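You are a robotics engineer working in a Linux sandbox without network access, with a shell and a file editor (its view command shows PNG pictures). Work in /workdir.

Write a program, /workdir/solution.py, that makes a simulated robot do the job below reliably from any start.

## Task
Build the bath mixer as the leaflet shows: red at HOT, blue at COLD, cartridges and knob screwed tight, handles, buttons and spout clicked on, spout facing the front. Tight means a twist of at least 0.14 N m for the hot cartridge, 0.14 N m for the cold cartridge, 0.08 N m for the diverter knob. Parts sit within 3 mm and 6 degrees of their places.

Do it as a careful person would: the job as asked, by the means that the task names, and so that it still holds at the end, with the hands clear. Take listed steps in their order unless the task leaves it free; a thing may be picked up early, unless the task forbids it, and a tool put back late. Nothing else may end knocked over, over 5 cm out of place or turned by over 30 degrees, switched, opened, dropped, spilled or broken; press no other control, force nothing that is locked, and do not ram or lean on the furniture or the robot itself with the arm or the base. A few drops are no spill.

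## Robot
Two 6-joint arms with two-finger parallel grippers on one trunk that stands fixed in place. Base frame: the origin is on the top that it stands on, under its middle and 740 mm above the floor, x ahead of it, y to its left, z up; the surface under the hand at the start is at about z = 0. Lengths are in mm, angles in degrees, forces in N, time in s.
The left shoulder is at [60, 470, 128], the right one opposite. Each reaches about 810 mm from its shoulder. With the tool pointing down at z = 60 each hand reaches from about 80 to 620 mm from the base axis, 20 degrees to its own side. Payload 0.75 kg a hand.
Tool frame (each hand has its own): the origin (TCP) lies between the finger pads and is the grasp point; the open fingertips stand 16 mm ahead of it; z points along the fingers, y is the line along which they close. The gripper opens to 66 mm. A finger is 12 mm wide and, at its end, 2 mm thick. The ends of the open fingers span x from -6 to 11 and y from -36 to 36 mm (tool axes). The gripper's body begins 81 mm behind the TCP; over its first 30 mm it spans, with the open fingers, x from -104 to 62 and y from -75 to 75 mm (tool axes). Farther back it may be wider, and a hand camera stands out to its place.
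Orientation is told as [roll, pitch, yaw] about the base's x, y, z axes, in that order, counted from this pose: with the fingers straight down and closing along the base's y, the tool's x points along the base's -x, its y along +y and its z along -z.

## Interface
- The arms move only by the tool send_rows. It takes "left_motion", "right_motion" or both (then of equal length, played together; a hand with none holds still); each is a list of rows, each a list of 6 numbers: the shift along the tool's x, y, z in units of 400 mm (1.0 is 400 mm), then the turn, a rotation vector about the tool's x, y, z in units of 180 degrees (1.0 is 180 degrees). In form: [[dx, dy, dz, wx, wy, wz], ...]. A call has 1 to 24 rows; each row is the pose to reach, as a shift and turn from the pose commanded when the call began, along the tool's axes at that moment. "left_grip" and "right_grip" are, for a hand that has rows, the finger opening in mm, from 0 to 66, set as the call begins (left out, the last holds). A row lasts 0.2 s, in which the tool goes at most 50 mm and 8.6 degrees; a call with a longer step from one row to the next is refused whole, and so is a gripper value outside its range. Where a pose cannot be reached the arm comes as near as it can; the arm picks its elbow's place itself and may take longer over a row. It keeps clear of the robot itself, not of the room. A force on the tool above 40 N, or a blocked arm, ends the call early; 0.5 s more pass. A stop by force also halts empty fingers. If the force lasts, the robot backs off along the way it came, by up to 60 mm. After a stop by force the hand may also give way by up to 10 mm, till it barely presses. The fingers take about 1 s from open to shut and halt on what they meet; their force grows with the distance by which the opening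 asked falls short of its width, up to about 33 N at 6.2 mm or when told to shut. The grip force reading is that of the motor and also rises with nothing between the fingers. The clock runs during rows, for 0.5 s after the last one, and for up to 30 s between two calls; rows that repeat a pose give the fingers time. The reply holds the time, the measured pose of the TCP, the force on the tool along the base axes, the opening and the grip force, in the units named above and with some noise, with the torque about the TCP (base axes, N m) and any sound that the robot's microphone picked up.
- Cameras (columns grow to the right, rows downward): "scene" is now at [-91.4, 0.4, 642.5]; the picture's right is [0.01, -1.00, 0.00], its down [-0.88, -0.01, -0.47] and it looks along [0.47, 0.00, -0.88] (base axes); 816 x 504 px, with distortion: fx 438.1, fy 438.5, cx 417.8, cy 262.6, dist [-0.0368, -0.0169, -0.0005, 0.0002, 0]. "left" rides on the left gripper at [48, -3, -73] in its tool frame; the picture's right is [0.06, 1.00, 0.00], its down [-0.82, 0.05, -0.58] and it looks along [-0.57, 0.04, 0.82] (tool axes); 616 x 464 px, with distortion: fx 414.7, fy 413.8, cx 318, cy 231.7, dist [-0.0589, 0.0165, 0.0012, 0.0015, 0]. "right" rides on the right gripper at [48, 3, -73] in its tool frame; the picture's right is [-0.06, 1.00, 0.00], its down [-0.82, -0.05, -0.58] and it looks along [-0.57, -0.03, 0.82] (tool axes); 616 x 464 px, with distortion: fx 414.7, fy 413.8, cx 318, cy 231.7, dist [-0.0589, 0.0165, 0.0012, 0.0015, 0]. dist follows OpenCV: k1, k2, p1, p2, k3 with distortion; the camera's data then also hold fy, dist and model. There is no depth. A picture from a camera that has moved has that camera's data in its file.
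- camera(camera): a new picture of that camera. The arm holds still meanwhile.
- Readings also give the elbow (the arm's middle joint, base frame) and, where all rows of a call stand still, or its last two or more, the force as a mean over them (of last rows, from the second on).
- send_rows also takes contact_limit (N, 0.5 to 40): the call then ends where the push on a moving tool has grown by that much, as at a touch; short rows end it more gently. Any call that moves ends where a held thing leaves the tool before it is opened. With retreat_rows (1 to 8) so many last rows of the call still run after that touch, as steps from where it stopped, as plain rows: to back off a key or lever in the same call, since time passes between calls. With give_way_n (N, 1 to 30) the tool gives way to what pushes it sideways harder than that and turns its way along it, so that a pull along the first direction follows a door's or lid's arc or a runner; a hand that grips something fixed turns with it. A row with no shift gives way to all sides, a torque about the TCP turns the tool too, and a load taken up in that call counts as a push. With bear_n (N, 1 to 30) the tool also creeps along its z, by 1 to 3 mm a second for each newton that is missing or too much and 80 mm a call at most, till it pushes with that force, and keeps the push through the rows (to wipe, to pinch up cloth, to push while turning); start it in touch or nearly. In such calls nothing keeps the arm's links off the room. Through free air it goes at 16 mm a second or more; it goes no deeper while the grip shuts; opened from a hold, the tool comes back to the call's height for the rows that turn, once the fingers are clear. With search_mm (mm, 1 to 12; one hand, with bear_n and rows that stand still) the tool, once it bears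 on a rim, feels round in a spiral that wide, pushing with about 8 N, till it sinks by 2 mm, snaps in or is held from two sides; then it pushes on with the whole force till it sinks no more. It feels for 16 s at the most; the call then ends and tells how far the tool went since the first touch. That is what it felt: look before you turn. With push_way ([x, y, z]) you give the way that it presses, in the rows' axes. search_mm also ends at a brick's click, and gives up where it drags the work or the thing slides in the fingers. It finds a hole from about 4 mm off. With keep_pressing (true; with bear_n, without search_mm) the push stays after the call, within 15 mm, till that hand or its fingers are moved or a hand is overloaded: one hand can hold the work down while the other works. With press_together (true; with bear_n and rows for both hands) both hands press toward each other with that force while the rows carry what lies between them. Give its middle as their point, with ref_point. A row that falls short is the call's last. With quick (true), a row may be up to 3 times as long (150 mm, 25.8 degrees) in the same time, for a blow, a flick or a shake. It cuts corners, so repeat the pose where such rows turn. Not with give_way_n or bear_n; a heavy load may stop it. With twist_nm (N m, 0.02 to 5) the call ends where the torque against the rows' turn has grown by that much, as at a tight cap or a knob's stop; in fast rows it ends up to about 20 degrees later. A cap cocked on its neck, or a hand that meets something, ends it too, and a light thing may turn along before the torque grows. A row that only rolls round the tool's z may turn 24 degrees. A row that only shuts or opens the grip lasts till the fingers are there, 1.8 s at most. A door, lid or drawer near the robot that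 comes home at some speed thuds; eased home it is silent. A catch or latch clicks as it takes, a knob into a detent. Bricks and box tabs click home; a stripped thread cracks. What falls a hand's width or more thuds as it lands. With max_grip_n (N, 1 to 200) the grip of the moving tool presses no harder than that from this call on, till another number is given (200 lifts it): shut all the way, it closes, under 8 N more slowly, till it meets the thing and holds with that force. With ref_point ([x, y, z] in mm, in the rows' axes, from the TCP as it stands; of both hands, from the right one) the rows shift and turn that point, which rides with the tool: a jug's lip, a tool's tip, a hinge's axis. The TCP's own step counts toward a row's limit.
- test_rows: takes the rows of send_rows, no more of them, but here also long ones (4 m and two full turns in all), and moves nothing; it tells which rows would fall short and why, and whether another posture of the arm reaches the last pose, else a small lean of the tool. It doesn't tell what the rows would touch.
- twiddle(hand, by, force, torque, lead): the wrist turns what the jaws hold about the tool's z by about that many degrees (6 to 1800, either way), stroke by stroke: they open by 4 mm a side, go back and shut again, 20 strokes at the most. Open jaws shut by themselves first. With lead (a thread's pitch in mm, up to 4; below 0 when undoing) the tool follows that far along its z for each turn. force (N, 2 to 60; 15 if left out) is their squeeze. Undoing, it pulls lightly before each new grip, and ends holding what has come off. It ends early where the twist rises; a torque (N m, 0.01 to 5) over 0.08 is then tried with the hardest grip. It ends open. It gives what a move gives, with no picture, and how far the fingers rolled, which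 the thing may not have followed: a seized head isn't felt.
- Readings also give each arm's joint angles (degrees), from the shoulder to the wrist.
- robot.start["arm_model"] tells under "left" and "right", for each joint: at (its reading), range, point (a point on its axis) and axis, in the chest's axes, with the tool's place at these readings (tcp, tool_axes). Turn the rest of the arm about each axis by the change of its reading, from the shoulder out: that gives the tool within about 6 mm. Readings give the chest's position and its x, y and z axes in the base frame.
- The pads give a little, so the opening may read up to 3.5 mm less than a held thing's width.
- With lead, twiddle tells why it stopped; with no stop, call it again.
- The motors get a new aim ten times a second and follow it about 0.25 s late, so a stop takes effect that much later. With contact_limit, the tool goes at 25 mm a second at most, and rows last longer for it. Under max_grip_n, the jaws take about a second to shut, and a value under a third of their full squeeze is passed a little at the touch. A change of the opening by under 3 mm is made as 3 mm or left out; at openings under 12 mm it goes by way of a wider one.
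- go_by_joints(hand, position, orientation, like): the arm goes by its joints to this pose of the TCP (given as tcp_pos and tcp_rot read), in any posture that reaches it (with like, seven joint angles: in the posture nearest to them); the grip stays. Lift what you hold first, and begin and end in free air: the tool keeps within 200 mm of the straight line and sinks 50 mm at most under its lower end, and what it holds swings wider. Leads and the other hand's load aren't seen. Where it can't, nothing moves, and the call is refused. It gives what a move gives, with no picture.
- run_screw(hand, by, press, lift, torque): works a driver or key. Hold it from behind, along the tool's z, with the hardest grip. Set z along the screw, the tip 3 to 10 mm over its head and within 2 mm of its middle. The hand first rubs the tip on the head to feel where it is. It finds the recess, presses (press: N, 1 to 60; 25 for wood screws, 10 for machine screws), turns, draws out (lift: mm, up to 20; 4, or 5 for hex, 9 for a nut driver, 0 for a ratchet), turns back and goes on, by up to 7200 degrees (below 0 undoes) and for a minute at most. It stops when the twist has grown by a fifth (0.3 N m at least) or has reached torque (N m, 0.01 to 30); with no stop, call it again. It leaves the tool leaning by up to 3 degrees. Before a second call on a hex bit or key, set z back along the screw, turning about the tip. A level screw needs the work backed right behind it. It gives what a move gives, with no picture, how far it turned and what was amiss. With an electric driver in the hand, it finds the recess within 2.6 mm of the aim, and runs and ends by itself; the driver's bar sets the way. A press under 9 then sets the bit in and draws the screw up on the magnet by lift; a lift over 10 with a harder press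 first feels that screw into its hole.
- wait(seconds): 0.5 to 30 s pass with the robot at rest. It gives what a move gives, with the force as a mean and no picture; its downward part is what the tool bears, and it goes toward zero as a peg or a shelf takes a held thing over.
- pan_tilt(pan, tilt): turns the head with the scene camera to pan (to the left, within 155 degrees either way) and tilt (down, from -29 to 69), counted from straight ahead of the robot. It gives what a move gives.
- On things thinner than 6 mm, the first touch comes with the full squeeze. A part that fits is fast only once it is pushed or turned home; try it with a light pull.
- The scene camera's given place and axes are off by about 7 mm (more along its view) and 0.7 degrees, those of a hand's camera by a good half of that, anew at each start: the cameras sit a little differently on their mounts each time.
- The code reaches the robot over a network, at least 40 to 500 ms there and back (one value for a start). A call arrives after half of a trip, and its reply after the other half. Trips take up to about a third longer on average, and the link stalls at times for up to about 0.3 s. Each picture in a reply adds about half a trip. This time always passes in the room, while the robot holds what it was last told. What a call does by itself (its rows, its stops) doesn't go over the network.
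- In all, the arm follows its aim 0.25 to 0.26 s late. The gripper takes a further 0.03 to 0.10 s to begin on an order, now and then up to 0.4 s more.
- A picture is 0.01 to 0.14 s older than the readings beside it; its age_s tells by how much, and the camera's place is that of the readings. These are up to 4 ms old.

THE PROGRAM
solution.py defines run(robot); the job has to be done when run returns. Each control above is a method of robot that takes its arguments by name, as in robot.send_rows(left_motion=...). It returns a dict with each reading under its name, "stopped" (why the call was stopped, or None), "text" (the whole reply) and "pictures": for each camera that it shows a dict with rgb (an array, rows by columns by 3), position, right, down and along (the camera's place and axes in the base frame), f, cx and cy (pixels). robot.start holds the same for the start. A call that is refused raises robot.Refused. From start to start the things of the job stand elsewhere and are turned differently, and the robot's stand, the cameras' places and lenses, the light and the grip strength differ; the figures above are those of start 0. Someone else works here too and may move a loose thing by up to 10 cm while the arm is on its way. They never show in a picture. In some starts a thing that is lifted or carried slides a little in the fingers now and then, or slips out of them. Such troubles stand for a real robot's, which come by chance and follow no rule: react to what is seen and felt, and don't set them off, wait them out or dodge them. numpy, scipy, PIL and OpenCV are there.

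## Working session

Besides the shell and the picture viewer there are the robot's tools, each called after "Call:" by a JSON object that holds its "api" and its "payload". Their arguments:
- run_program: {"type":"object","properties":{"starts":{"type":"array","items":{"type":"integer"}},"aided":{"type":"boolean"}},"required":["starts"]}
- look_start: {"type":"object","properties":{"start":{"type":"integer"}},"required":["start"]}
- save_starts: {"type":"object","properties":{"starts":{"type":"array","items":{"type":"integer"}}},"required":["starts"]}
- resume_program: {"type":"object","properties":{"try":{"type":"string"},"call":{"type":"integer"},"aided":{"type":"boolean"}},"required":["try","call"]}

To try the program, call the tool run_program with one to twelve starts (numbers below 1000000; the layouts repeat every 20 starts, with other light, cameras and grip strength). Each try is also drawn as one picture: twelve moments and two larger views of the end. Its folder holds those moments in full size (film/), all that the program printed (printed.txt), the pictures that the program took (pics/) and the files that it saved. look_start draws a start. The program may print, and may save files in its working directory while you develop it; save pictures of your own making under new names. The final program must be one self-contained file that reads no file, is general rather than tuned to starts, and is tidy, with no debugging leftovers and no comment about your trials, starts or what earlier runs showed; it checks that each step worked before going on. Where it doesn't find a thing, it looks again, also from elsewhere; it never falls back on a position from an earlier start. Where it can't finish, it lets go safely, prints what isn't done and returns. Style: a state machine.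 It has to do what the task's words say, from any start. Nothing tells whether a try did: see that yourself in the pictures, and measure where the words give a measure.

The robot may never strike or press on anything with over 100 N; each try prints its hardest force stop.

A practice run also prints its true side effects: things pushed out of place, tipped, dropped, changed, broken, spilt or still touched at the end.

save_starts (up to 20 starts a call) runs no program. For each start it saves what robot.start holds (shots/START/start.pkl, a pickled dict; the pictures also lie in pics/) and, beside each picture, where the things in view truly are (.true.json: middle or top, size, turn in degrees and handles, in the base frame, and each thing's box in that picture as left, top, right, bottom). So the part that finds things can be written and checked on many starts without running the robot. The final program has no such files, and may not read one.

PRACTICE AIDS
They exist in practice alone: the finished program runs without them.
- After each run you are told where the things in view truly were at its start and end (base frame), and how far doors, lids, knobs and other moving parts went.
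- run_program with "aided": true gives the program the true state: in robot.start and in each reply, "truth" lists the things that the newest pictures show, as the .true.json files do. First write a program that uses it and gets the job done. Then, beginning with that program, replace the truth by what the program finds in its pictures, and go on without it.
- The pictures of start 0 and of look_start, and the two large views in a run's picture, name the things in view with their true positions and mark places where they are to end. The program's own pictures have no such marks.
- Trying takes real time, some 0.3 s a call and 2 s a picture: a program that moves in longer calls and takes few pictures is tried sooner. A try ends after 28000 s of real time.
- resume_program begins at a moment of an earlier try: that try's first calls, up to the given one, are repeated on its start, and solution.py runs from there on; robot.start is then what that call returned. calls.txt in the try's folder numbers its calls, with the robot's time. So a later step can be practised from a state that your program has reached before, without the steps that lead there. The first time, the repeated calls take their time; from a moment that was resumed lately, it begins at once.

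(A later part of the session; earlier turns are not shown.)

```bash
cd /workdir/dev; wc -l src/*; cat src/70_job*
```

```text
    14 src/00_head.py
   215 src/10_geometry.py
   288 src/20_vision.py
    67 src/30_body.py
   169 src/35_parts.py
    77 src/36_finding.py
   332 src/40_arm.py
   176 src/50_table.py
    34 src/55_steps.py
   280 src/60_planning.py
   665 src/70_job.py
  2317 total
# ---------------------------------------------------------------- the job

class State(Enum):
    SURVEY = auto()         # find the body and the leaflet with the head camera
    CALIBRATE = auto()      # learn each arm's errors from pictures of the body
    SEARCH = auto()         # find the loose things with the head camera
    SCOUT = auto()          # look for a missing part with the hand cameras
    CHOOSE = auto()         # take the next step of the leaflet, a part and a plan for it
    APPROACH = auto()       # go over the part and find it with the hand camera
    DRAG = auto()           # draw it away from what leaves the fingers no room
    GRASP = auto()
    CARRY = auto()
    SET_DOWN = auto()       # stand it on the table for the other arm or another grip
    NEST = auto()           # stand the spout in its block
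    INSERT = auto()
    SCREW = auto()
    TIGHTEN = auto()
    PRESS = auto()          # press it home in the grip
    PUSH = auto()           # press it home with the fingertips
    RELEASE = auto()
    CHECK = auto()          # see that the part is home
    FINISH = auto()
    END = auto()


class Trouble(Exception):
    """Something did not work; the state tells where to go on."""

    def __init__(self, what, state):
        super().__init__(what)
        self.state = state


HEAD_VIEWS = ((0, 58), (25, 55), (-25, 55), (0, 45), (55, 62), (-55, 62), (0, 69))
MOST_TROUBLES = 40          # in one step
DRAG_GRIP = 10              # N
RUN_GRIP = 15               # N; in a quick stroke the jaws slip on a part before its thread can come to harm
TIGHT_GRIP = 24             # N
MOST_PUSH = 32              # N
PROBES = np.array([[0, 0, 0], [2.5, 0, 0], [-2.5, 0, 0], [0, 2.2, 0], [0, -2.2, 0], [4.5, 0, 0], [-4.5, 0, 0]])


class Job:
    def __init__(self, robot):
        self.robot = robot
        self.arms = [Arm(robot, "left"), Arm(robot, "right")]
        self.table = Table(self.arms)
        self.planner = Planner(self.table, self.arms)
        self.steps = LEAFLET
        self.plan = None
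        self.held = None            # the pose of the thing in the hand, in the tool's frame
        self.fast = False           # this step's part is screwed tight or has clicked
        self.placed = False         # it has been let go on the body and is not checked yet
        self.seat = 0.0             # the height at which the part that is being screwed in should get tight
        self.frictions = []         # the twists of its free strokes
        self.parked = set()
        self.onlookers = set()      # the arms that have had a look at the chosen part
        self.troubles = 0
        self.misses = 0             # how often this step's part has not gone in

    def run(self, state=State.SURVEY):
        while state is not State.END:
            #D state = dev_state(self, state)
            try:
                state = getattr(self, state.name.lower())()
            except (Trouble, self.robot.Refused) as trouble:
                print(f"{self.step.name if self.step else 'end'}: {trouble}")
                self.troubles += 1
                state = getattr(trouble, "state", State.SEARCH)
                if self.troubles > MOST_TROUBLES:
                    state = State.FINISH if self.troubles < MOST_TROUBLES + 8 else State.END
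        undone = [step.name for step in self.steps if step not in self.table.mounted]
        print("Not done: " + ", ".join(undone) if undone else "The mixer is built.")

    @property
    def step(self):
        return next((step for step in self.steps if step not in self.table.mounted), None)

    @property
    def arm(self):
        return self.plan.arm

    @property
    def thing(self):
        return self.plan.thing

    def candidates(self):
        """The loose parts that may do for this step, the likeliest first."""
        step = self.step
        side = self.table.body.R[:, 1] * np.sign(step.at[1])
        things = [thing for thing in self.table.all_of(step.shape) if thing.colour != -step.colour or not step.colour]
        return sorted(things, key=lambda thing: (-abs(thing.colour), -thing.moves, -thing.redness * step.colour,
                                                 -thing.pose.p @ side))

    # ---- getting about

    def travel(self, arm, goal):
        """Takes an arm to a pose, after the other one has made way."""
        for other in self.arms:
            if other is not arm:
                self.park(other)
        self.parked.discard(arm)
        self.go(arm, goal)

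    def go(self, arm, goal):
        carrying = self.held is not None and arm is self.arm
        load = self.held(self.thing.shape.hull) if carrying else None
        solids = self.table.solids() + [solid for other in self.arms if other is not arm for solid in other.solids()]
        legs = route(arm, goal, solids, load)
        if legs is None:
            arm.move(aloft(arm, arm.tool, min(arm.tool.p[2] + 40, 260)))
            raise Trouble("no free way for the arm", State.SEARCH)
        for leg in legs:
            if not arm.follow(leg, 32 if carrying else 44):
                stop = arm.reply["stopped"]
                #D dev_reply(arm)
                self.feel_held()
                raise Trouble(f"the arm was {stop}", State.SEARCH)

    def park(self, arm):
        if arm not in self.parked:
            side = np.sign(arm.chain.shoulder[1])
            self.go(arm, Pose(arm.chain.shoulder + [110, 190 * side, 110], rotation(60 * side * Z) @ DOWN))
            self.parked.add(arm)

    # ---- looking

    def head_views(self):
        """Pictures of the head camera from one direction after another, set right by the body in them."""
        for arm in self.arms:
            self.park(arm)
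        for pan, tilt in HEAD_VIEWS:
            self.robot.pan_tilt(pan=pan, tilt=tilt)
            view = View(self.robot.camera(camera="scene")["pictures"]["scene"])
            view.screens = [solid for arm in self.arms for solid in arm.solids()]
            fit = find_body(view, self.table.assembly_outline)
            #D dev('head', fit.pose.p, fit.pose.yaw, fit.support, fit.count)
            if fit.support > 0.4:
                moved = norm((fit.pose.p - self.table.body.p)[:2]) > 14
                if moved or abs(wrap(fit.pose.yaw - self.table.body.yaw)) > 3:
                    self.table.body = Pose.upright(fit.pose.p * [1, 1, 0], fit.pose.yaw)
                view.pose = view.pose.shifted(self.table.body.p - fit.pose.p)
                yield view

    def sight_body(self, view):
        """The body as a hand's picture shows it, level, and true at the place of this step."""
        body, outline = self.table.body, self.table.assembly_outline
        at = np.array([*self.step.at, self.step.entry])
        for doubt in (1, 3):
            fit = fit_body(view, outline, body, doubt, view.screens)
            fit = refine(view, outline, fit.pose, 3 * doubt, 0.3 * doubt, view.screens, (2,), body)
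            #D dev('body', fit.pose(at) - body(at), wrap(fit.pose.yaw - body.yaw), fit.support, fit.count)
            if fit.support > 0.38 and fit.count > 40:
                seen = Pose.upright(fit.pose(at), fit.pose.yaw) @ Pose(-at)
                self.table.body = Pose(seen.p * [1, 1, 0], seen.R)
                return seen
        self.arm.move(self.arm.tool.shifted(self.clearance() * Z), 10)
        raise Trouble("the body is not where it was", State.SEARCH)

    def clearance(self):
        """How far the hand has to go up for its part to be clear of the place of this step."""
        return 0 if self.held is None else max(self.plan.step.over + HOVER - (self.arm.tool @ self.held).p[2], 0)

    def sight_held(self, margin=0.1):
        """Measures how the thing lies in the hand; a new pose has to fit better by that margin. Gives the picture."""
        arm, shape = self.arm, self.thing.shape
        self.feel_held()
        view = arm.look()
        pose, view.pose = view.pose, arm.camera(arm.errors)
        screens = [solid.at(arm.tool.inv()) for solid in self.table.assembly()[1:] + [
            block.solids[0] for block in self.table.all_of(*NESTS)] if solid.distance(view.eye[None])[0] > 0]
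        kept = judged(view, shape, refine(view, shape.outline, self.held, 0.3, 0.3, screens, (2,)))
        searches = (((-3, 0, 3), (-5, 0, 5), 6), ((-8, -4, 0, 4, 8), range(-24, 25, 8), 10))
        for slides, pitches, reach in (((0,), (0,), 4),) if shape is SPOUT else searches:
            guesses = [self.held.turned(rotation(pitch * Y), PAD_MIDDLE * Z).shifted(slide * Z)
                       for slide in slides for pitch in pitches]
            slack = ((2, 1, 2), (0.5, 1, 1)) if shape is SPOUT else ((3, 1, 4), (1, 3, 3))
            seen = fit_thing(view, shape, guesses, reach, screens, *slack, level=False, keep=6)
            #D dev('held', seen.pose.p - self.held.p, rotation_vector(seen.pose.R @ self.held.R.T), seen.support, kept.support, seen.score, seen.redness, arm.gap)
            if seen.evidence > max(0.4, kept.evidence + margin):
                self.held, kept = seen.pose, seen
            if kept.support > 0.55:
                break
            margin = max(margin, 0.15)
        self.thing.note_colour(kept.redness)
        view.pose, view.screens = pose, shape.at(arm.tool @ self.held)
        return view

    def sight_target(self, margin=0.1):
        """Looks at the held part and at its place. Gives the tool's pose that sets it there."""
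        plan = self.plan
        yaw = plan.target.yaw - self.table.body.yaw
        body = self.sight_body(self.sight_held(margin))
        plan.target = body @ Pose.upright([*plan.step.at, plan.step.rest], yaw)
        return plan.target @ self.held.inv()

    def inspect(self):
        """Looks at the part on the body, if need be from three sides. Gives the body, the part's home and the part."""
        arm, step, thing = self.arm, self.step, self.thing
        for turn in (0, 65, -65):
            over = backed_off(arm, thing, (thing.pose @ self.plan.grip).turned(rotation(turn * Z), thing.pose.p))
            if norm(over.p - arm.tool.p) > 20 or norm(rotation_vector(over.R @ arm.tool.R.T)) > 15:
                if turn and not arm.reaches(over):
                    continue
                self.travel(arm, over)
            view = arm.look()
            view.screens = thing.solids
            body = self.sight_body(view)
            home = Pose.upright(body([*step.at, step.home]), thing.pose.yaw)
            seen = sight_on_body(view, step, home, self.table.assembly())
            if seen:
                break
        return body, home, seen

    # ---- handling

    def feel_held(self):
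        """Raises a trouble if the thing has left the hand."""
        if self.held is None:
            return
        if self.arm.reply["stopped"]:
            self.arm.pause()
        if self.arm.gap < self.thing.shape.width - 7:
            over_place = self.plan.step is self.step and norm((self.arm.tool.p - self.plan.target.p)[:2]) < 20
            if self.arm.gap > 2 and not over_place:
                # It has fallen only a little way, and the jaws have shut on a thinner part of it.
                self.let_go(self.arm.tool @ self.held)
                self.table.drop(self.thing)
            self.held, self.table.carried = None, []
            self.table.note_spill()
            raise Trouble("the part slipped out of the hand", State.RELEASE if over_place else State.SEARCH)

    def has_slid(self):
        slid = self.plan.grip @ self.held
        return norm(slid.p) > 3.5 or norm(rotation_vector(slid.R)) > 5

    def come_over(self):
        """Brings the hand right over its grip on the thing, and looks a last time."""
        arm, thing = self.arm, self.thing
        self.travel(arm, backed_off(arm, thing, thing.pose @ self.plan.grip))
        if not self.table.update(arm.look(), thing, 6):
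            thing.doubts += 1
            if thing.doubts % 2 == 0:
                self.forget(thing)
            raise Trouble("the part is not under the hand", State.CHOOSE)

    def descend(self, thing, grip):
        """Goes down on a thing that the hand stands over. Gives by how much the hand misses the grip."""
        arm, tool = self.arm, thing.pose @ grip
        arm.settle(backed_off(arm, thing, tool), 2, 6, 2)
        arm.move(tool @ Pose(-4 * Z), 12)
        if norm(arm.tool.p - tool.p) < 12:
            arm.settle(tool)
        #D dev('at grasp', (tool.inv() @ arm.tool).p)
        miss = norm(arm.tool.p - tool.p)
        if miss >= 5 and (thing.fallen or self.troubles > 1):
            arm.barred.append(arm.joints(tool))
        return miss

    def take(self, thing, grip):
        arm, miss = self.arm, self.descend(thing, grip)
        if miss < 5:
            arm.shut()
        #D dev('grip', arm.gap, arm.reply[arm.side + '_gripper_force'])
        if miss >= 5 or not -6 < arm.gap - thing.shape.width < 5:
            gap = arm.gap
            self.let_go(thing.pose)
            if gap < 3:
                self.forget(thing)
                self.table.note_spill()
            raise Trouble(f"no grip: the hand was {miss:.0f} mm off, the jaws {gap:.0f} mm apart", State.CHOOSE)
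        self.held = arm.tool.inv() @ thing.pose
        self.held.p[1] = grip.inv().p[1]
        self.table.drop(thing)
        self.table.carried = [thing]

    def let_go(self, pose):
        """Leaves the thing at that pose and draws the hand back."""
        arm, thing = self.arm, self.thing
        arm.relax()
        arm.open(thing.shape.width + 14)
        thing.pose, self.held, self.table.carried = pose, None, []
        if thing not in self.table.loose:
            self.table.loose.append(thing)
        arm.move(backed_off(arm, thing, arm.tool), 12)

    def leave(self, pose):
        """Lets go of a thing on its way. From the third stop on, each counts as a trouble."""
        self.troubles += self.thing.moves > 1
        self.thing.moves += 1
        self.let_go(pose)

    def lower(self, tool, touch, most=9.0):
        """Lines the tool up over a pose and lowers it there; at the height touch the part may meet something."""
        self.arm.line_up(tool, touch)
        self.arm.lower(tool, touch, most)
        self.feel_held()

    def press_down(self):
        """Pushes ever harder, till the part clicks or the push is as hard as it may be."""
        arm, axis = self.arm, self.arm.tool
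        for push in range(8, 50, 4):
            if self.clicked() or arm.push > (MOST_PUSH if self.step.clicks else 12) or not arm.bear(axis, 1.5, push):
                break
            #D dev('press', push, arm.tool.p - (self.plan.target @ self.plan.grip).p, arm.reply[arm.side + '_wrist_force'], arm.gap, arm.sounds)
< truncated lines 319-367 >
...lf.arms)
        return State.SEARCH

    def search(self):
        if not all(arm.sightings for arm in self.arms):
            return State.SURVEY
        for count, view in enumerate(self.head_views()):
            if count == 0:
                self.table.note_leaflet(view)
            self.table.confirm(view)
            self.table.survey(view)
            #D dev_table(self)
            enough = self.held is not None or self.placed or self.candidates()
            if enough and (count >= 2 or not any(self.table.missing(shape) for shape in STOCK)):
                break
        self.feel_held()
        return State.CHOOSE if self.held is not None or self.placed or self.candidates() else State.SCOUT

    def scout(self):
        self.table.refuted = []
        for arm in self.arms:
            out = heading(self.table.body.p - arm.chain.shoulder)
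            inward = -np.sign(arm.chain.shoulder[1])
            arm.open(OPEN)
            for turn, radius in ((0, 440), (22, 330), (-22, 440), (-48, 340), (0, 220)):
                bearing = rotation((out + turn * inward) * Z)
                self.travel(arm, Pose(arm.chain.shoulder * [1, 1, 0] + bearing @ [radius, 0, 210], bearing @ DOWN))
                self.table.survey(arm.look(), [self.step.shape])
                #D dev_table(self)
                if self.candidates():
                    return State.CHOOSE
        self.table.spilt, self.table.wary = True, False
        self.troubles += 3
        raise Trouble("the part is not in sight", State.SEARCH)

    def choose(self):
        step = self.step
        if step is None or self.troubles > MOST_TROUBLES:
            return State.FINISH
        if self.placed:
            return State.CHECK
        if self.held is not None:
            self.plan_for_held()
            return State.CARRY
        if not self.candidates():
            return State.SEARCH
        self.plan_for(self.candidates()[0])
        self.onlookers = set()
        return State.APPROACH

    def plan_for(self, thing):
        while plan := self.planner.mounting(self.step, thing) or self.planner.dragging(thing):
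            tool = thing.pose @ plan.grip
            if plan.arm.clears_body(tool) and plan.arm.clears_body(backed_off(plan.arm, thing, tool)):
                self.plan = plan
                #D dev_plan(self)
                return
        self.forget(thing)
        raise Trouble("no hand can take the part", State.SEARCH)

    def plan_for_held(self, wanted=True):
        arm, thing, step, grip = self.arm, self.thing, self.step, self.held.inv()
        wanted = wanted and (thing.colour != -step.colour or not step.colour)
        plan = self.planner.fitting(arm, thing, grip, step) if wanted and not thing.fallen else None
        if plan is None and not thing.fallen:
            plan = self.planner.relay(arm, thing, grip, 0, self.planner.finishes(step, thing, False))
        for tilt in stages(thing):
            plan = plan or self.planner.relay(arm, thing, grip, tilt)
        if plan is None:
            raise Trouble("no place for the part in the hand", State.SEARCH)
        self.plan = plan
        #D dev_plan(self)

    def forget(self, thing):
        self.table.drop(thing)
        self.table.refuted.append(thing)

    def approach(self):
        arm, thing = self.arm, self.thing
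        self.travel(arm, overlook(arm, thing, self.plan.grip))
        arm.open(opening(thing.shape))
        view = arm.look()
        if not self.table.update(view, thing, 22):
            self.table.drop(thing)
            self.table.survey(view, [thing.shape])
            self.table.refuted.append(thing)
            #D dev_table(self)
            raise Trouble("the part is not as it was seen",
                          State.SEARCH if self.table.missing(thing.shape) else State.CHOOSE)
        if thing not in self.candidates()[:1]:
            self.troubles += 1
            return State.CHOOSE
        self.onlookers.add(arm)
        self.plan_for(thing)
        return State.APPROACH if self.arm not in self.onlookers else State.DRAG if self.plan.gap else State.GRASP

    def drag(self):
        arm, thing, plan = self.arm, self.thing, self.plan
        way = plan.target.p - thing.pose.p
        self.come_over()
        arm.open(plan.gap)
        if self.descend(thing, plan.grip) < 5:
            arm.shut(DRAG_GRIP)
            arm.move(arm.tool.shifted(way + 2 * Z), 6)
            arm.open(plan.gap)
            thing.pose = thing.pose.shifted(way)
        arm.move(backed_off(arm, thing, arm.tool), 12)
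        raise Trouble("the part had to be drawn clear", State.CHOOSE)

    def grasp(self):
        arm, thing, grip = self.arm, self.thing, self.plan.grip
        self.come_over()
        if thing not in self.candidates():
            raise Trouble("the part has the other colour", State.CHOOSE)
        lift = self.planner.lift(thing)
        self.take(thing, grip)
        arm.move(arm.tool.shifted(lift * Z), 12)
        view = self.sight_held(-0.05)
        if thing.shape is SPOUT:
            # If it falls back, the jaws shut on its pipe again and feel nothing amiss.
            left, held = (refine(view, SPOUT.outline, pose, 1.5, 1, reaches=(4, 3, 2)).support
                          for pose in (thing.pose, arm.tool @ self.held))
            if left > max(held + 0.1, 0.3):
                self.let_go(thing.pose)
                raise Trouble("the part did not come along", State.CHOOSE)
        return State.CARRY

    def carry(self):
        if self.has_slid() or self.plan.step is self.step and self.thing.colour == -self.step.colour != 0:
            self.plan_for_held(wanted=not self.step.twist)
        arm, plan = self.arm, self.plan
        step = plan.step
        height = step.over - step.rest + HOVER if step else self.planner.lift(Thing(self.thing.shape, plan.target)) + 7
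        self.travel(arm, aloft(arm, plan.target.shifted(height * Z) @ self.held.inv(), 0))
        return State.NEST if step is NESTING else State.INSERT if step else State.SET_DOWN

    def set_down(self):
        target = self.plan.target
        self.sight_held()
        self.lower(target.shifted(-1.5 * Z) @ self.held.inv(), 1.5)
        foot = (self.arm.tool @ self.held).p * [1, 1, 0]
        self.leave(Pose(foot + target.p * Z, target.R) if target.tilt > 20 else Pose.upright(foot, target.yaw))
        return State.CHOOSE

    def nest(self):
        arm, block = self.arm, self.table.all_of(SPOUT_BLOCK)[0]
        depth, yaw = NESTING.entry - NESTING.rest, self.plan.target.yaw - block.pose.yaw
        # Past the hole, the camera sees it between the fingers.
        arm.move(aloft(arm, arm.tool.shifted(10 * Z + 26 * unit(arm.tool.R[:, 0] * [1, 1, 0])), 0), 12)
        if not self.table.update(self.sight_held(), block, 15, 0.3):
            raise Trouble("the block is not where it was", State.SEARCH)
        target = block.pose @ Pose.upright([*NESTING.at, NESTING.rest], yaw)
        tool = target @ self.held.inv()
        above = tool.shifted((depth + HOVER) * Z)
        arm.settle(above, 1.5, 4, 2)
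        self.lower(tool, depth)
        if arm.height(tool) > 8:
            arm.seek(tool)
        if arm.height(tool) > 8:
            arm.relax()
            arm.move(above, 10)
            raise Trouble("the spout does not go into its block", State.NEST)
        self.leave(target.shifted((NESTING.home - NESTING.rest) * Z))
        return State.CHOOSE

    def insert(self):
        arm, step = self.arm, self.plan.step
        depth, self.fast, arm.sounds = step.entry - step.rest, False, ""
        # Feeling round would tip the long spout in the jaws, so it is set down lightly at one place after another.
        probing = step.shape is SPOUT
        for _ in range(3):
            tool = self.sight_target()
            above = tool.shifted((step.over + HOVER - step.rest) * Z)
            if norm((above.p - arm.tool.p)[:2]) < 4 and norm(rotation_vector(above.R @ arm.tool.R.T)) < 3:
                break
            if not arm.reaches(above) or not arm.reaches(tool):
                raise Trouble("the place is out of reach in this grip", State.CHOOSE)
            arm.settle(above, 1.5, 4, 2)
        if probing:
            tool = tool.shifted(self.plan.target.R @ PROBES[self.misses % len(PROBES)])
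        self.lower(tool, depth, 4.5 if probing else 9)
        for last in (probing, True):
            # A black seat cannot be measured in its dark bore, and the fingertips may meet the port before it is down.
            tool = self.sight_target(1 if step.shape is SEAT else 0.1)
            short = min(arm.height(tool), arm.tool(FINGER)[:, 2].min() - PORT_TOP)
            #D dev('inserted', arm.tool.p - tool.p, short, arm.sounds)
            if short < 2.6 or self.clicked() or last and short < depth - 8:
                break
            if last:
                self.misses += 1
                arm.relax()
                arm.move(arm.tool.shifted(self.clearance() * Z), 10)
                if self.misses % (len(PROBES) if probing else 3):
                    raise Trouble(f"the part stopped {short:.0f} mm short", State.INSERT)
                self.plan_for_held(wanted=False)
                raise Trouble("the part does not go in, and is set down for a fresh look", State.CARRY)
            arm.seek(tool)
        self.seat = self.plan.target.p[2] - (step.rest - step.home)
        self.plan.grip = seated(step.shape, self.plan.grip.R)
        return State.SCREW if step.twist else State.PRESS if step.clicks else State.RELEASE

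    def screw(self):
        """Runs the part down its thread in long strokes, to a little short of its seat."""
        arm, step = self.arm, self.step
        self.frictions = []
        if self.has_slid():
            self.regrip(RUN_GRIP)
        arm.bear(arm.tool, 1, 2)
        arm.shut(RUN_GRIP)
        while (left := (self.plan.target.p[2] - self.seat) / step.pitch * 360 - 30) > 5:
            free = self.turn(min(left, 140 - arm.aim[5]), twist_nm=0.12)
            #D dev('stroke', left, arm.twist, arm.tool.p - (self.plan.target @ self.plan.grip).p, arm.gap, arm.reply['stopped'] and 'stopped')
            if not free:
                break
            self.frictions.append(arm.twist)
            if arm.aim[5] > 139:
                self.regrip(RUN_GRIP)
        return State.TIGHTEN

    def tighten(self):
        """Turns on in small steps till the twist, less the wrist's own friction, has twice been what is wanted."""
        arm, step = self.arm, self.step
        wanted = step.twist + float(np.clip(np.median(self.frictions or [0.05]), 0.02, 0.08))
        self.regrip(TIGHT_GRIP)
        gap, twists = arm.gap, [0.0]
        while len(twists) < 160 and not self.fast:
            if arm.aim[5] > 160 or abs(arm.gap - gap) > 1.5:
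                self.regrip(TIGHT_GRIP)
                gap = arm.gap
            self.turn(5 if twists[-1] < 0.6 * wanted else 2.5 if twists[-1] < wanted else 1)
            twists.append(arm.twist)
            #D dev('tighten', arm.q[5], arm.twist, wanted, arm.gap, arm.sounds)
            self.fast = twists[-1] > wanted and twists[-2] > wanted - 0.03
        return State.RELEASE

    def press(self):
        self.press_down()
        return State.RELEASE

    def push(self):
        arm, thing = self.arm, self.thing
        gap, height = thing.shape.crown
        arm.open(gap)
        self.lower(thing.pose.shifted((height - thing.shape.tips) * Z) @ self.plan.grip, 0)
        self.press_down()
        return State.RELEASE

    def release(self):
        self.let_go(self.plan.target)
        self.placed = True
        return State.CHECK

    def check(self):
        arm, step, thing, shape = self.arm, self.step, self.thing, self.step.shape
        body, home, seen = self.inspect()
        self.placed = False
        if step.clicks:
            self.fast = self.fast and self.clicked()
        if seen is None and self.fast:
            seen = Thing(shape, home)
        #D dev('check', seen and seen.pose.p - home.p, seen and wrap(seen.pose.yaw - body.yaw, shape.period or 1), seen and seen.support, seen and seen.score, seen and seen.redness, self.fast)
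        if seen is None:
            self.table.drop(thing)
            self.table.note_spill()
            raise Trouble("the part is not on the body", State.SEARCH)
        thing.pose = self.plan.target = seen.pose
        thing.moves += 1
        aside, high = norm((seen.pose.p - home.p)[:2]), seen.pose.p[2] - home.p[2]
        askew = abs(wrap(seen.pose.yaw - body.yaw, shape.period)) if step.clicks and shape.period else 0
        if aside > 2.6 or askew > 5 or high > max(step.entry - step.home - 2, 3):
            raise Trouble(f"the part is {aside:.0f} mm aside, {high:.0f} mm high, {askew:.0f} degrees askew",
                          State.CHOOSE)
        if step.twist and (high > 3 or not self.fast):
            self.take(thing, self.plan.grip)
            self.fast, self.seat = False, home.p[2] + 2
            raise Trouble("the part is not screwed home", State.SCREW)
        if not self.fast and (step.clicks or high > 2.6):
            raise Trouble("the part is not pressed home", State.PUSH if shape.crown else State.CHOOSE)
        self.table.drop(thing)
        self.table.mounted[step] = Thing(shape, Pose.upright([*step.at, step.home], seen.pose.yaw - body.yaw))
        self.troubles = self.misses = 0
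        print(f"{step.name}: mounted")
        return State.CHOOSE

    def finish(self):
        if self.held is not None:
            self.arm.move(self.arm.tool.shifted(self.planner.lift(self.thing) * Z), 10)
            self.plan = Plan(self.arm, self.thing, self.held.inv(), self.thing.pose, 0)     # back where it was
            return State.CARRY
        for arm in self.arms:
            self.park(arm)
        return State.END


def sight_on_body(view, step, home, screens):
    """The part of a step where it has been let go, at its home or above it; None if it is not there."""
    rises = np.arange(0, step.entry - step.home + 3, 3)
    if step.shape is SEAT:
        # A seat at home is too deep to be seen well, but it blackens the bore and leaves its far edge in sight.
        top = Pose.upright(home((PORT_TOP - step.home) * Z), heading(home.p - view.eye) - 72)
        if refine(view, lambda eye: circle(10.5, -1.5)[:16], top, 0.4, 0.1, reaches=(3, 2)).support > 0.6:
            return Thing(SEAT, home) if np.sum(1 - view.match("black", top(corners(12, 7, -2)))) < 1.5 else None
        rises = rises[rises > 14]
    reach, shift = (6, (4, 4, 1)) if step.shape in (COLLAR, SEAT) else (2, (0.7, 0.7, 4))
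    turns = wrap(np.arange(0, step.shape.period, 10), step.shape.period) if step.twist else [0]
    guesses = [home @ Pose.upright(rise * Z, turn) for rise in rises for turn in turns]
    seen = fit_thing(view, step.shape, guesses, reach, screens, shift, keep=5)
    return seen if seen.support > 0.4 else None


def run(robot):
    Job(robot).run()
```

```bash
cd /workdir/dev; sed -n 315,370p src/70_job.py; cat src/40_arm.py
```

```text
        sunk = (arm.q[5] - before) / 360 * self.step.pitch
        self.plan.target = target.shifted(-min(sunk, max(target.p[2] - self.seat, 0)) * Z)
        self.feel_held()
        return free

    def regrip(self, force):
        """Opens, rolls back to other flats of the part that is being screwed in, and grips again."""
        arm, period, tool = self.arm, self.step.shape.period, self.plan.target @ self.plan.grip
        roll = arm.q[5] - period * ((arm.q[5] + 165) // period)
        arm.open(self.step.shape.width + 13)
        arm.roll(roll - arm.q[5])
        axis = tool(PAD_MIDDLE * Z)
        tool = arm.actual(np.r_[arm.joints(tool)[:5], roll])
        arm.settle(tool.shifted(axis - tool(PAD_MIDDLE * Z)), 1.2, 2.0, 4)
        arm.relax(0.1)
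        arm.shut(force)

    # ---- the states

    def survey(self):
        for view in self.head_views():
            self.table.note_leaflet(view)
            return State.CALIBRATE
        raise Trouble("the mixer body is not in sight", State.SURVEY)

    def calibrate(self):
        body = self.table.body
        for arm in self.arms:
            arm.sightings = []
            out = (body.p - arm.chain.shoulder) * [1, 1, 0]
            radius = min(norm(out) - 70, 460)
            for back, height, turn, doubt in ((0, 200, 0, 7), (120, 170, 15, 3)):
                place = arm.chain.shoulder * [1, 1, 0] + unit(out) * (radius - back) + height * Z
                self.travel(arm, Pose(place, rotation((heading(out) + turn + wrap(17 * self.troubles, 60)) * Z) @ DOWN))
                fit = fit_body(arm.look(), self.table.assembly_outline, body, doubt)
                #D dev('calibrate', fit.pose.p - body.p, fit.support, fit.count)
                if fit.support < 0.5:
                    raise Trouble("the hand camera does not find the body", State.SURVEY)
                arm.calibrate(fit, body)
        self.table.place_robot(self.arms)
        return State.SEARCH

    def search(self):
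        if not all(arm.sightings for arm in self.arms):
            return State.SURVEY
        for count, view in enumerate(self.head_views()):
            if count == 0:
                self.table.note_leaflet(view)
            self.table.confirm(view)
            self.table.survey(view)
            #D dev_table(self)
            enough = self.held is not None or self.placed or self.candidates()
            if enough and (count >= 2 or not any(self.table.missing(shape) for shape in STOCK)):
                break
        self.feel_held()
        return State.CHOOSE if self.held is not None or self.placed or self.candidates() else State.SCOUT
# ---------------------------------------------------------------- an arm with its gripper and camera

# Corners of the finger on the tool's +y side, from the plane that it closes to: the near and far
# end of the tip, the tip's outer corner, and one point each up its outer and its far edge.
FINGER = np.array([[8.3, 0.07, 16], [-1.47, -0.13, 15.6], [8.3, 1.7, 16], [14.45, 15.2, -15], [-23.6, 6.05, -45]])
OPEN = 66.0
TIPS = 16.0             # the fingertips are this far ahead of the TCP
HOVER = 11.0            # the hand looks last from this far over where it will touch
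JOINT_LOW = np.array([-170, -95, 25, -100, 8, -171])
JOINT_HIGH = np.array([170, 66, 168, 100, 120, 171])

# The room that a hand takes: its fingers' cross sections (z, x from, x to, thickness) and its body.
FINGER_SECTIONS = np.array([[16, -2, 9, 2], [-15, -13, 15, 16], [-45, -24, 21, 27], [-81, -35, 28, 40]])
FINGER_SKIN = np.array([[x, y, z] for a, b in zip(FINGER_SECTIONS, FINGER_SECTIONS[1:])
                        for z, low, high, thickness in np.linspace(a, b, 5)
                        for x in np.linspace(low, high, 4) for y in (0, thickness)])
HAND = [Box(Pose([0, 0, -96]), (40, 75, 15)), Box(Pose([-52, 0, -111]), (52, 34, 30)),
        Box(Pose([50, 0, -86]), (15, 24, 25)), Rod([0, 0, -111], [0, 0, -225], 42)]
HAND_SKIN = np.vstack([solid.skin(22) for solid in HAND])


def fingers(gap):
    return [(FINGER + [0, gap / 2, 0]) * [1, side, 1] for side in (1, -1)]


def finger_outline(gap):
    curves = []
    for near, far, outer, outer_up, far_up in fingers(gap):
        curves += [line(near, far, 10, 0.12), line(near, outer, 2, 0.35),
                   line(outer, outer_up, 24, 0.04), line(far, far_up, 24, 0.04)]
    return np.vstack(curves)


class Chain:
    """The arm's kinematics; joints are heading, shoulder, elbow, forearm roll, wrist, tool roll."""

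    def __init__(self, model, chest):
        points = np.array(model["point"], float)
        upper = points[3] - points[1]
        self.shoulder = points[1] + np.round(chest)
        self.upper, self.fore = norm(upper), norm(points[5] - points[3])
        self.hand = norm(model["tcp"] - points[5])
        self.crook = angle_between(upper, Z) * np.sign(upper @ np.cross(model["axis"][1], Z)) - model["at"][1]

    def forward(self, q):
        plane = rotation(q[0] * Z)
        upper, fore = plane @ rotation((q[1] + self.crook) * Y), plane @ rotation((q[1] + q[2]) * Y)
        R = fore @ rotation(q[3] * Z) @ rotation(q[4] * Y) @ rotation(q[5] * Z)
        return Pose(self.shoulder + self.upper * upper[:, 2] + self.fore * fore[:, 2] + self.hand * R[:, 2], R)

    def points(self, q):
        """The elbow, the wrist and the TCP."""
        elbow = self.shoulder + self.upper * rotation(q[0] * Z) @ rotation((q[1] + self.crook) * Y) @ Z
        return np.vstack([elbow, self.forward(q)([-self.hand * Z, 0 * Z])])

    def links(self, q):
        """The upper arm and the forearm."""
        elbow, wrist, _ = self.points(q)
        return [Rod(self.shoulder, elbow, 50), Rod(elbow, wrist, 38)]

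    def levers(self, q):
        """For each joint, in m, the levers of weights at the elbow, the wrist and the TCP."""
        heights = self.points(q)[:, 2]
        return np.array([heights - self.points(q + step)[:, 2] for step in 0.1 * np.eye(6)]) / np.radians(100)

    def inverse(self, pose):
        """The joints for a pose, with the elbow up; out of reach, those of the stretched arm."""
        wrist = pose.p - self.hand * pose.R[:, 2] - self.shoulder
        cosine = (wrist @ wrist - self.upper ** 2 - self.fore ** 2) / (2 * self.upper * self.fore)
        bend = np.arccos(np.clip(cosine, -1, 1))
        raised = np.arctan2(self.fore * np.sin(bend), self.upper + self.fore * np.cos(bend))
        shoulder = angle_between(wrist, Z) - np.degrees(raised) - self.crook
        elbow = np.degrees(bend) + self.crook
        rest = (rotation(heading(wrist) * Z) @ rotation((shoulder + elbow) * Y)).T @ pose.R
        return np.array([heading(wrist), shoulder, elbow, heading(rest[:, 2]),
                         angle_between(rest[:, 2], Z), heading([-rest[2, 0], rest[2, 1]])])


# What may be wrong in an arm's readings, and by about how much: the zeros of the joints, the place
# and lean of the shoulder, the place and lean of the camera on the hand.
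ERRORS = np.array([0.9, 0.3, 0.3, 2.5, 2.5, 3.0, 8, 8, 1.5, 0.3, 0.3, 0.4, 0.2, 0.7, 0.25, 0.25])

# The soft joints: the arm's weights at the elbow, the wrist and the TCP in N, how far each joint
# gives to a N m, and how far it trails its command, by itself and as a share of its sag.
WEIGHTS = np.array([7.5, 5.3, 3.2])
GIVE = np.array([0.45, 0.19, 0.21, 0.6, 0.3, 0.5])
PLAY, LOADED_PLAY = np.array([0.1, 0.3, 0.2, 0.09, 0.13, 0.1]), 0.48
LEVER = np.radians([450, 500, 380, 200, 200, 40])       # mm at the fingertips to a degree


class Arm:
    """One arm. Poses going in and out are true ones, as far as the calibration knows them."""

    def __init__(self, robot, side):
        self.robot, self.side = robot, side
        self.chain = Chain(robot.start["arm_model"][side], robot.start["chest position"])
        self.errors = np.zeros(len(ERRORS))
        self.sightings = []
        self.barred = []                # joints at which the arm would meet the robot's own body
        self.sounds = ""
        self.note(robot.start)
        self.sense = np.zeros(6)        # which way each joint went last
        self.aim = self.command(self.q)
        self.fit_mount(View(robot.start["pictures"][side]))

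    def note(self, reply):
        self.reply = reply
        roll, pitch, yaw = reply[self.side + "_tcp_rot"]
        axes = rotation(yaw * Z) @ rotation(pitch * Y) @ rotation(roll * X) @ DOWN
        self.q = self.chain.inverse(Pose(reply[self.side + "_tcp_pos"], axes))
        self.gap = reply[self.side + "_finger_gap"]
        self.twist = reply[self.side + "_moment"][2]
        self.push = reply[self.side + "_wrist_force"][2]
        self.sounds += "".join(line for line in reply.get("text", "").splitlines() if line.startswith("heard"))

    # ---- the camera and the calibration

    def fit_mount(self, view):
        """Finds the camera's place on the hand from the fingers in its picture."""
        view.pose = self.chain.forward(self.q).inv() @ view.pose
        guesses = nearer_and_farther(view, [Pose()], range(-11, 12, 2))
        tips = finger_outline(self.gap)
        guess = search(view, lambda eye: tips[tips[:, 2] > 0], guesses, 34)[0]
        fit = refine(view, lambda eye: tips, guess, (3, 3, 4), 0.25, reaches=(6, 3, 2), prior=Pose(),
                     pivot=view.eye)
        self.mount = fit.pose.inv() @ view.pose
        return fit

    def look(self):
        view = View(self.robot.camera(camera=self.side)["pictures"][self.side])
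        self.place_view(view)
        return view

    def place_view(self, view):
        view.pose = self.mount
        covered = np.zeros((view.height, view.width), np.uint8)
        share = np.linspace(0, 1, 12)[:, None]
        for side, (near, far, outer, outer_up, far_up) in zip((1, -1), fingers(self.gap)):
            edge = view.project(np.vstack([far_up + (far - far_up) * share, near,
                                           outer + (outer_up - outer) * share * 1.25]))
            beyond = view.width / 2 + side * view.width
            edge = np.vstack([edge, [beyond, edge[-1, 1]], [beyond, 2 * view.height],
                              [edge[0, 0], 2 * view.height]])
            cv2.fillPoly(covered, [np.round(edge).astype(np.int32)], 1)
        view.clear = cv2.dilate(covered, np.ones((9, 9), np.uint8)) == 0
        view.pose = self.tool @ self.camera(self.errors)

    def base(self, errors):
        return Pose(errors[6:9]).turned(rotation([*errors[9:11], 0]), self.chain.shoulder)

    def actual(self, q, errors=None):
        errors = self.errors if errors is None else errors
        return self.base(errors) @ self.chain.forward(q + errors[:6])

    def camera(self, errors):
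        """The camera's pose on the tool."""
        return Pose(errors[11:14], rotation([*errors[14:16], 0])) @ self.mount

    def joints(self, pose):
        """The readings that the joints give when the tool truly is at the pose."""
        return self.chain.inverse(self.base(self.errors).inv() @ pose) - self.errors[:6]

    @property
    def tool(self):
        return self.actual(self.q)

    def calibrate(self, fit, known):
        """Learns from a thing at a known pose, just fitted about its origin in a picture."""
        firmness = np.linalg.inv(np.linalg.inv(fit.information + 1e-6 * np.eye(6))
                                 + np.diag(np.repeat([0.5, 0.12], 3) ** 2))
        in_camera = (self.tool @ self.camera(self.errors)).inv() @ fit.pose
        self.sightings.append((self.q, in_camera, known, np.linalg.cholesky(firmness).T))

        def misses(scaled):
            out = [scaled]
            for q, seen, there, weight in self.sightings:
                pose = self.actual(q, scaled * ERRORS) @ self.camera(scaled * ERRORS) @ seen
                miss = weight @ np.r_[pose.p - there.p, rotation_vector(pose.R @ there.R.T)]
                out.append(miss / (1 + miss @ miss / 25) ** 0.25)
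            return np.concatenate(out)

        self.errors = least_squares(misses, self.errors / ERRORS, max_nfev=8).x * ERRORS

    # ---- the room that it needs

    def allows(self, q):
        barred = any(np.all(np.abs(q - other) < [6, 4, 3, 10, 7, 20]) for other in self.barred)
        return bool(np.all((q > JOINT_LOW) & (q < JOINT_HIGH))) and not barred

    def reaches(self, pose):
        return self.allows(self.joints(pose))

    def clears_body(self, pose):
        """Asks the robot whether the arm, if it has to fold up for this pose, keeps clear of its own shoulder."""
        q = self.joints(pose)
        if q[2] > 125 and "no clear posture" in self.robot.test_rows(**self.motion([q + [0, 0, 1, 0, 0, 0]]))["text"]:
            self.barred.append(q)
        return self.allows(q)

    def solids(self):
        both = Box(Pose([0, 0, -32]), (25, self.gap / 2 + 25, 48))
        return self.chain.links(self.q) + [solid.at(self.tool) for solid in HAND + [both]]

    def room(self, q, gap, solids, load=None):
        """The distance to each solid at these joints; the hand's body keeps a margin of its own."""
        tool = self.actual(q)
        finger = FINGER_SKIN + [0, gap / 2, 0]
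        near = np.vstack([finger, finger * [1, -1, 1]] + ([] if load is None else [load]))
        far = np.vstack([tool(HAND_SKIN), self.chain.links(q)[1].skin(60)])
        return np.minimum(gaps(tool(near), solids), gaps(far, solids) - 6)

    # ---- moving

    def motion(self, aims):
        """The argument that commands the joints of aims, one row each."""
        start = self.chain.forward(self.aim).inv()
        steps = [start @ self.chain.forward(q) for q in aims]
        return {self.side + "_motion": [np.r_[step.p / 400, rotation_vector(step.R) / 180].tolist() for step in steps]}

    def send(self, aims, grip=None, **options):
        """Tells whether the call ran to its end."""
        if grip is not None:
            options[self.side + "_grip"] = float(np.clip(grip, 0, OPEN))
        self.note(self.robot.send_rows(**self.motion(aims), **options))
        self.aim = self.q.copy() if self.reply["stopped"] else aims[-1]
        return not self.reply["stopped"]

    def rows(self, start, end, pace=44.0):
        """Aims that lead from start to end in steps that a row can make."""
        jump = self.chain.forward(start).inv() @ self.chain.forward(end)
        turn = np.abs(end - start)
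        turns = turn[5] / 22 if turn[:5].max() < 1e-6 else max(norm(rotation_vector(jump.R)), turn.max()) / 7.5
        return list(np.linspace(start, end, int(max(norm(jump.p) / pace, turns)) + 2)[1:])

    def command(self, q, push=0.0):
        """The aim that brings the joints to q, against sag and play, and makes the tool push straight down."""
        sag = GIVE * (self.chain.levers(q) @ (WEIGHTS - [0, 0, push]))
        return q - sag + self.sense * (PLAY + LOADED_PLAY * np.abs(sag))

    def lead(self, path, pace=44.0, push=0.0):
        """Runs the joints along a path, which begins about where they are. Tells whether they were not stopped."""
        aims = [self.aim]
        for last, q in zip(path, path[1:]):
            self.sense = np.where(np.abs(q - last) * LEVER > 0.15, np.sign(q - last), self.sense)
            aims += self.rows(aims[-1], self.command(q, push), pace)
        aims.append(aims[-1])
        return all(self.send(aims[k:k + 24]) for k in range(1, len(aims), 24))

    def follow(self, path, pace=44.0):
        """Leads through free air, where the end of the move tells what the command truly is."""
        free = self.lead([self.q, *path], pace)
        if free:
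            self.aim = self.command(self.q)
        return free

    def straight(self, start, end, spacing=24.0):
        """The path of the joints on a straight line between two poses."""
        count = int(max(norm(end.p - start.p) / spacing, norm(rotation_vector(end.R @ start.R.T)) / 6)) + 1
        return [self.joints(start.toward(end, share)) for share in np.arange(1, count + 1) / count]

    def move(self, pose, spacing=24.0):
        return self.follow(self.straight(self.tool, pose, spacing))

    def settle(self, pose, sideways=0.8, along=1.5, tries=6):
        """Corrects till the fingertips are that near their place (a little less in the last tries) or blocked."""
        for count in range(tries):
            tips = self.tool(TIPS * Z)
            miss, ease = pose.inv()(tips) - TIPS * Z, max(1, (count + 2) / 4)
            if norm(miss[:2]) < sideways * ease and abs(miss[2]) < along * ease:
                break
            # The play of a joint that has to turn back is made up for only in part, so that it does not overshoot.
            self.sense = self.sense * np.where((self.joints(pose) - self.q) * LEVER * self.sense < -0.15, 0.6, 1)
            self.aim = self.command(self.q)
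            self.move(pose, 10)
            if norm(miss) > max(4, 4 * norm(self.tool(TIPS * Z) - tips)):
                break

    def height(self, pose):
        return self.tool.p[2] - pose.p[2]

    def line_up(self, pose, touch):
        """Comes down in small steps till it is right over the pose, a little higher than touch."""
        if self.height(pose) > touch + HOVER + 6:
            self.move(pose.shifted((touch + HOVER + 2) * Z), 8)
        for _ in range(7):
            if norm((self.tool(TIPS * Z) - pose(TIPS * Z))[:2]) < 0.6 and self.height(pose) < touch + 8:
                break
            self.move(pose.shifted(max(self.height(pose) - 3, touch + 4) * Z), 3)
        #D dev('lined up', self.tool.p - pose.p - touch * Z)

    def bear(self, pose, down, push):
        """Goes slowly down the plumb line of a pose, with about that push where it is in touch."""
        level = pose.shifted(self.height(pose) * Z)
        return self.lead([self.joints(level), self.joints(level.shifted(-down * Z))], 3.0, push)

    def lower(self, pose, touch=0.0, most=9.0):
        """Goes down to a pose, most gently about the height touch, or till it has to push more than most."""
        push = 0.0
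        while (height := self.height(pose)) > 0.5 and push <= most:
            down = min(height + 1, 7 if height < touch - 4 else 4)
            if not self.bear(pose, down, push):
                break
            #D dev('lowered', self.tool.p - pose.p, push, self.push)
            if height - self.height(pose) < down / 3:
                push += 4.5

    def relax(self, droop=0.6):
        """Takes the push out of the command, and all but that share of what makes up for the play on the way down."""
        self.sense = np.array([0, droop, droop, 0, 0, 0])
        self.lead([self.q, self.q])

    def seek(self, pose):
        """Pushes lightly, feeling round for a hole, and goes down in it to the height of the pose."""
        if self.send([self.aim] * 3, bear_n=10, search_mm=4, push_way=(-Z @ self.tool.R).tolist()):
            # Only a stop takes back what the search has added to the command.
            self.send(self.rows(self.aim, self.joints(self.tool.shifted(-12 * Z)) - self.q + self.aim, 1.5),
                      contact_limit=0.5)
        #D dev_reply(self)
        self.lower(pose.shifted((self.tool.p - pose.p) * [1, 1, 0]), np.inf)

    def roll(self, by, **options):
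        return self.send(self.rows(self.aim, self.aim + [0, 0, 0, 0, 0, by]), **options)

    def open(self, gap):
        self.send([self.aim], gap)

    def shut(self, force=200):
        self.send([self.aim], 0, max_grip_n=force)
        self.pause()

    def pause(self):
        self.send([self.aim] * 3)
```

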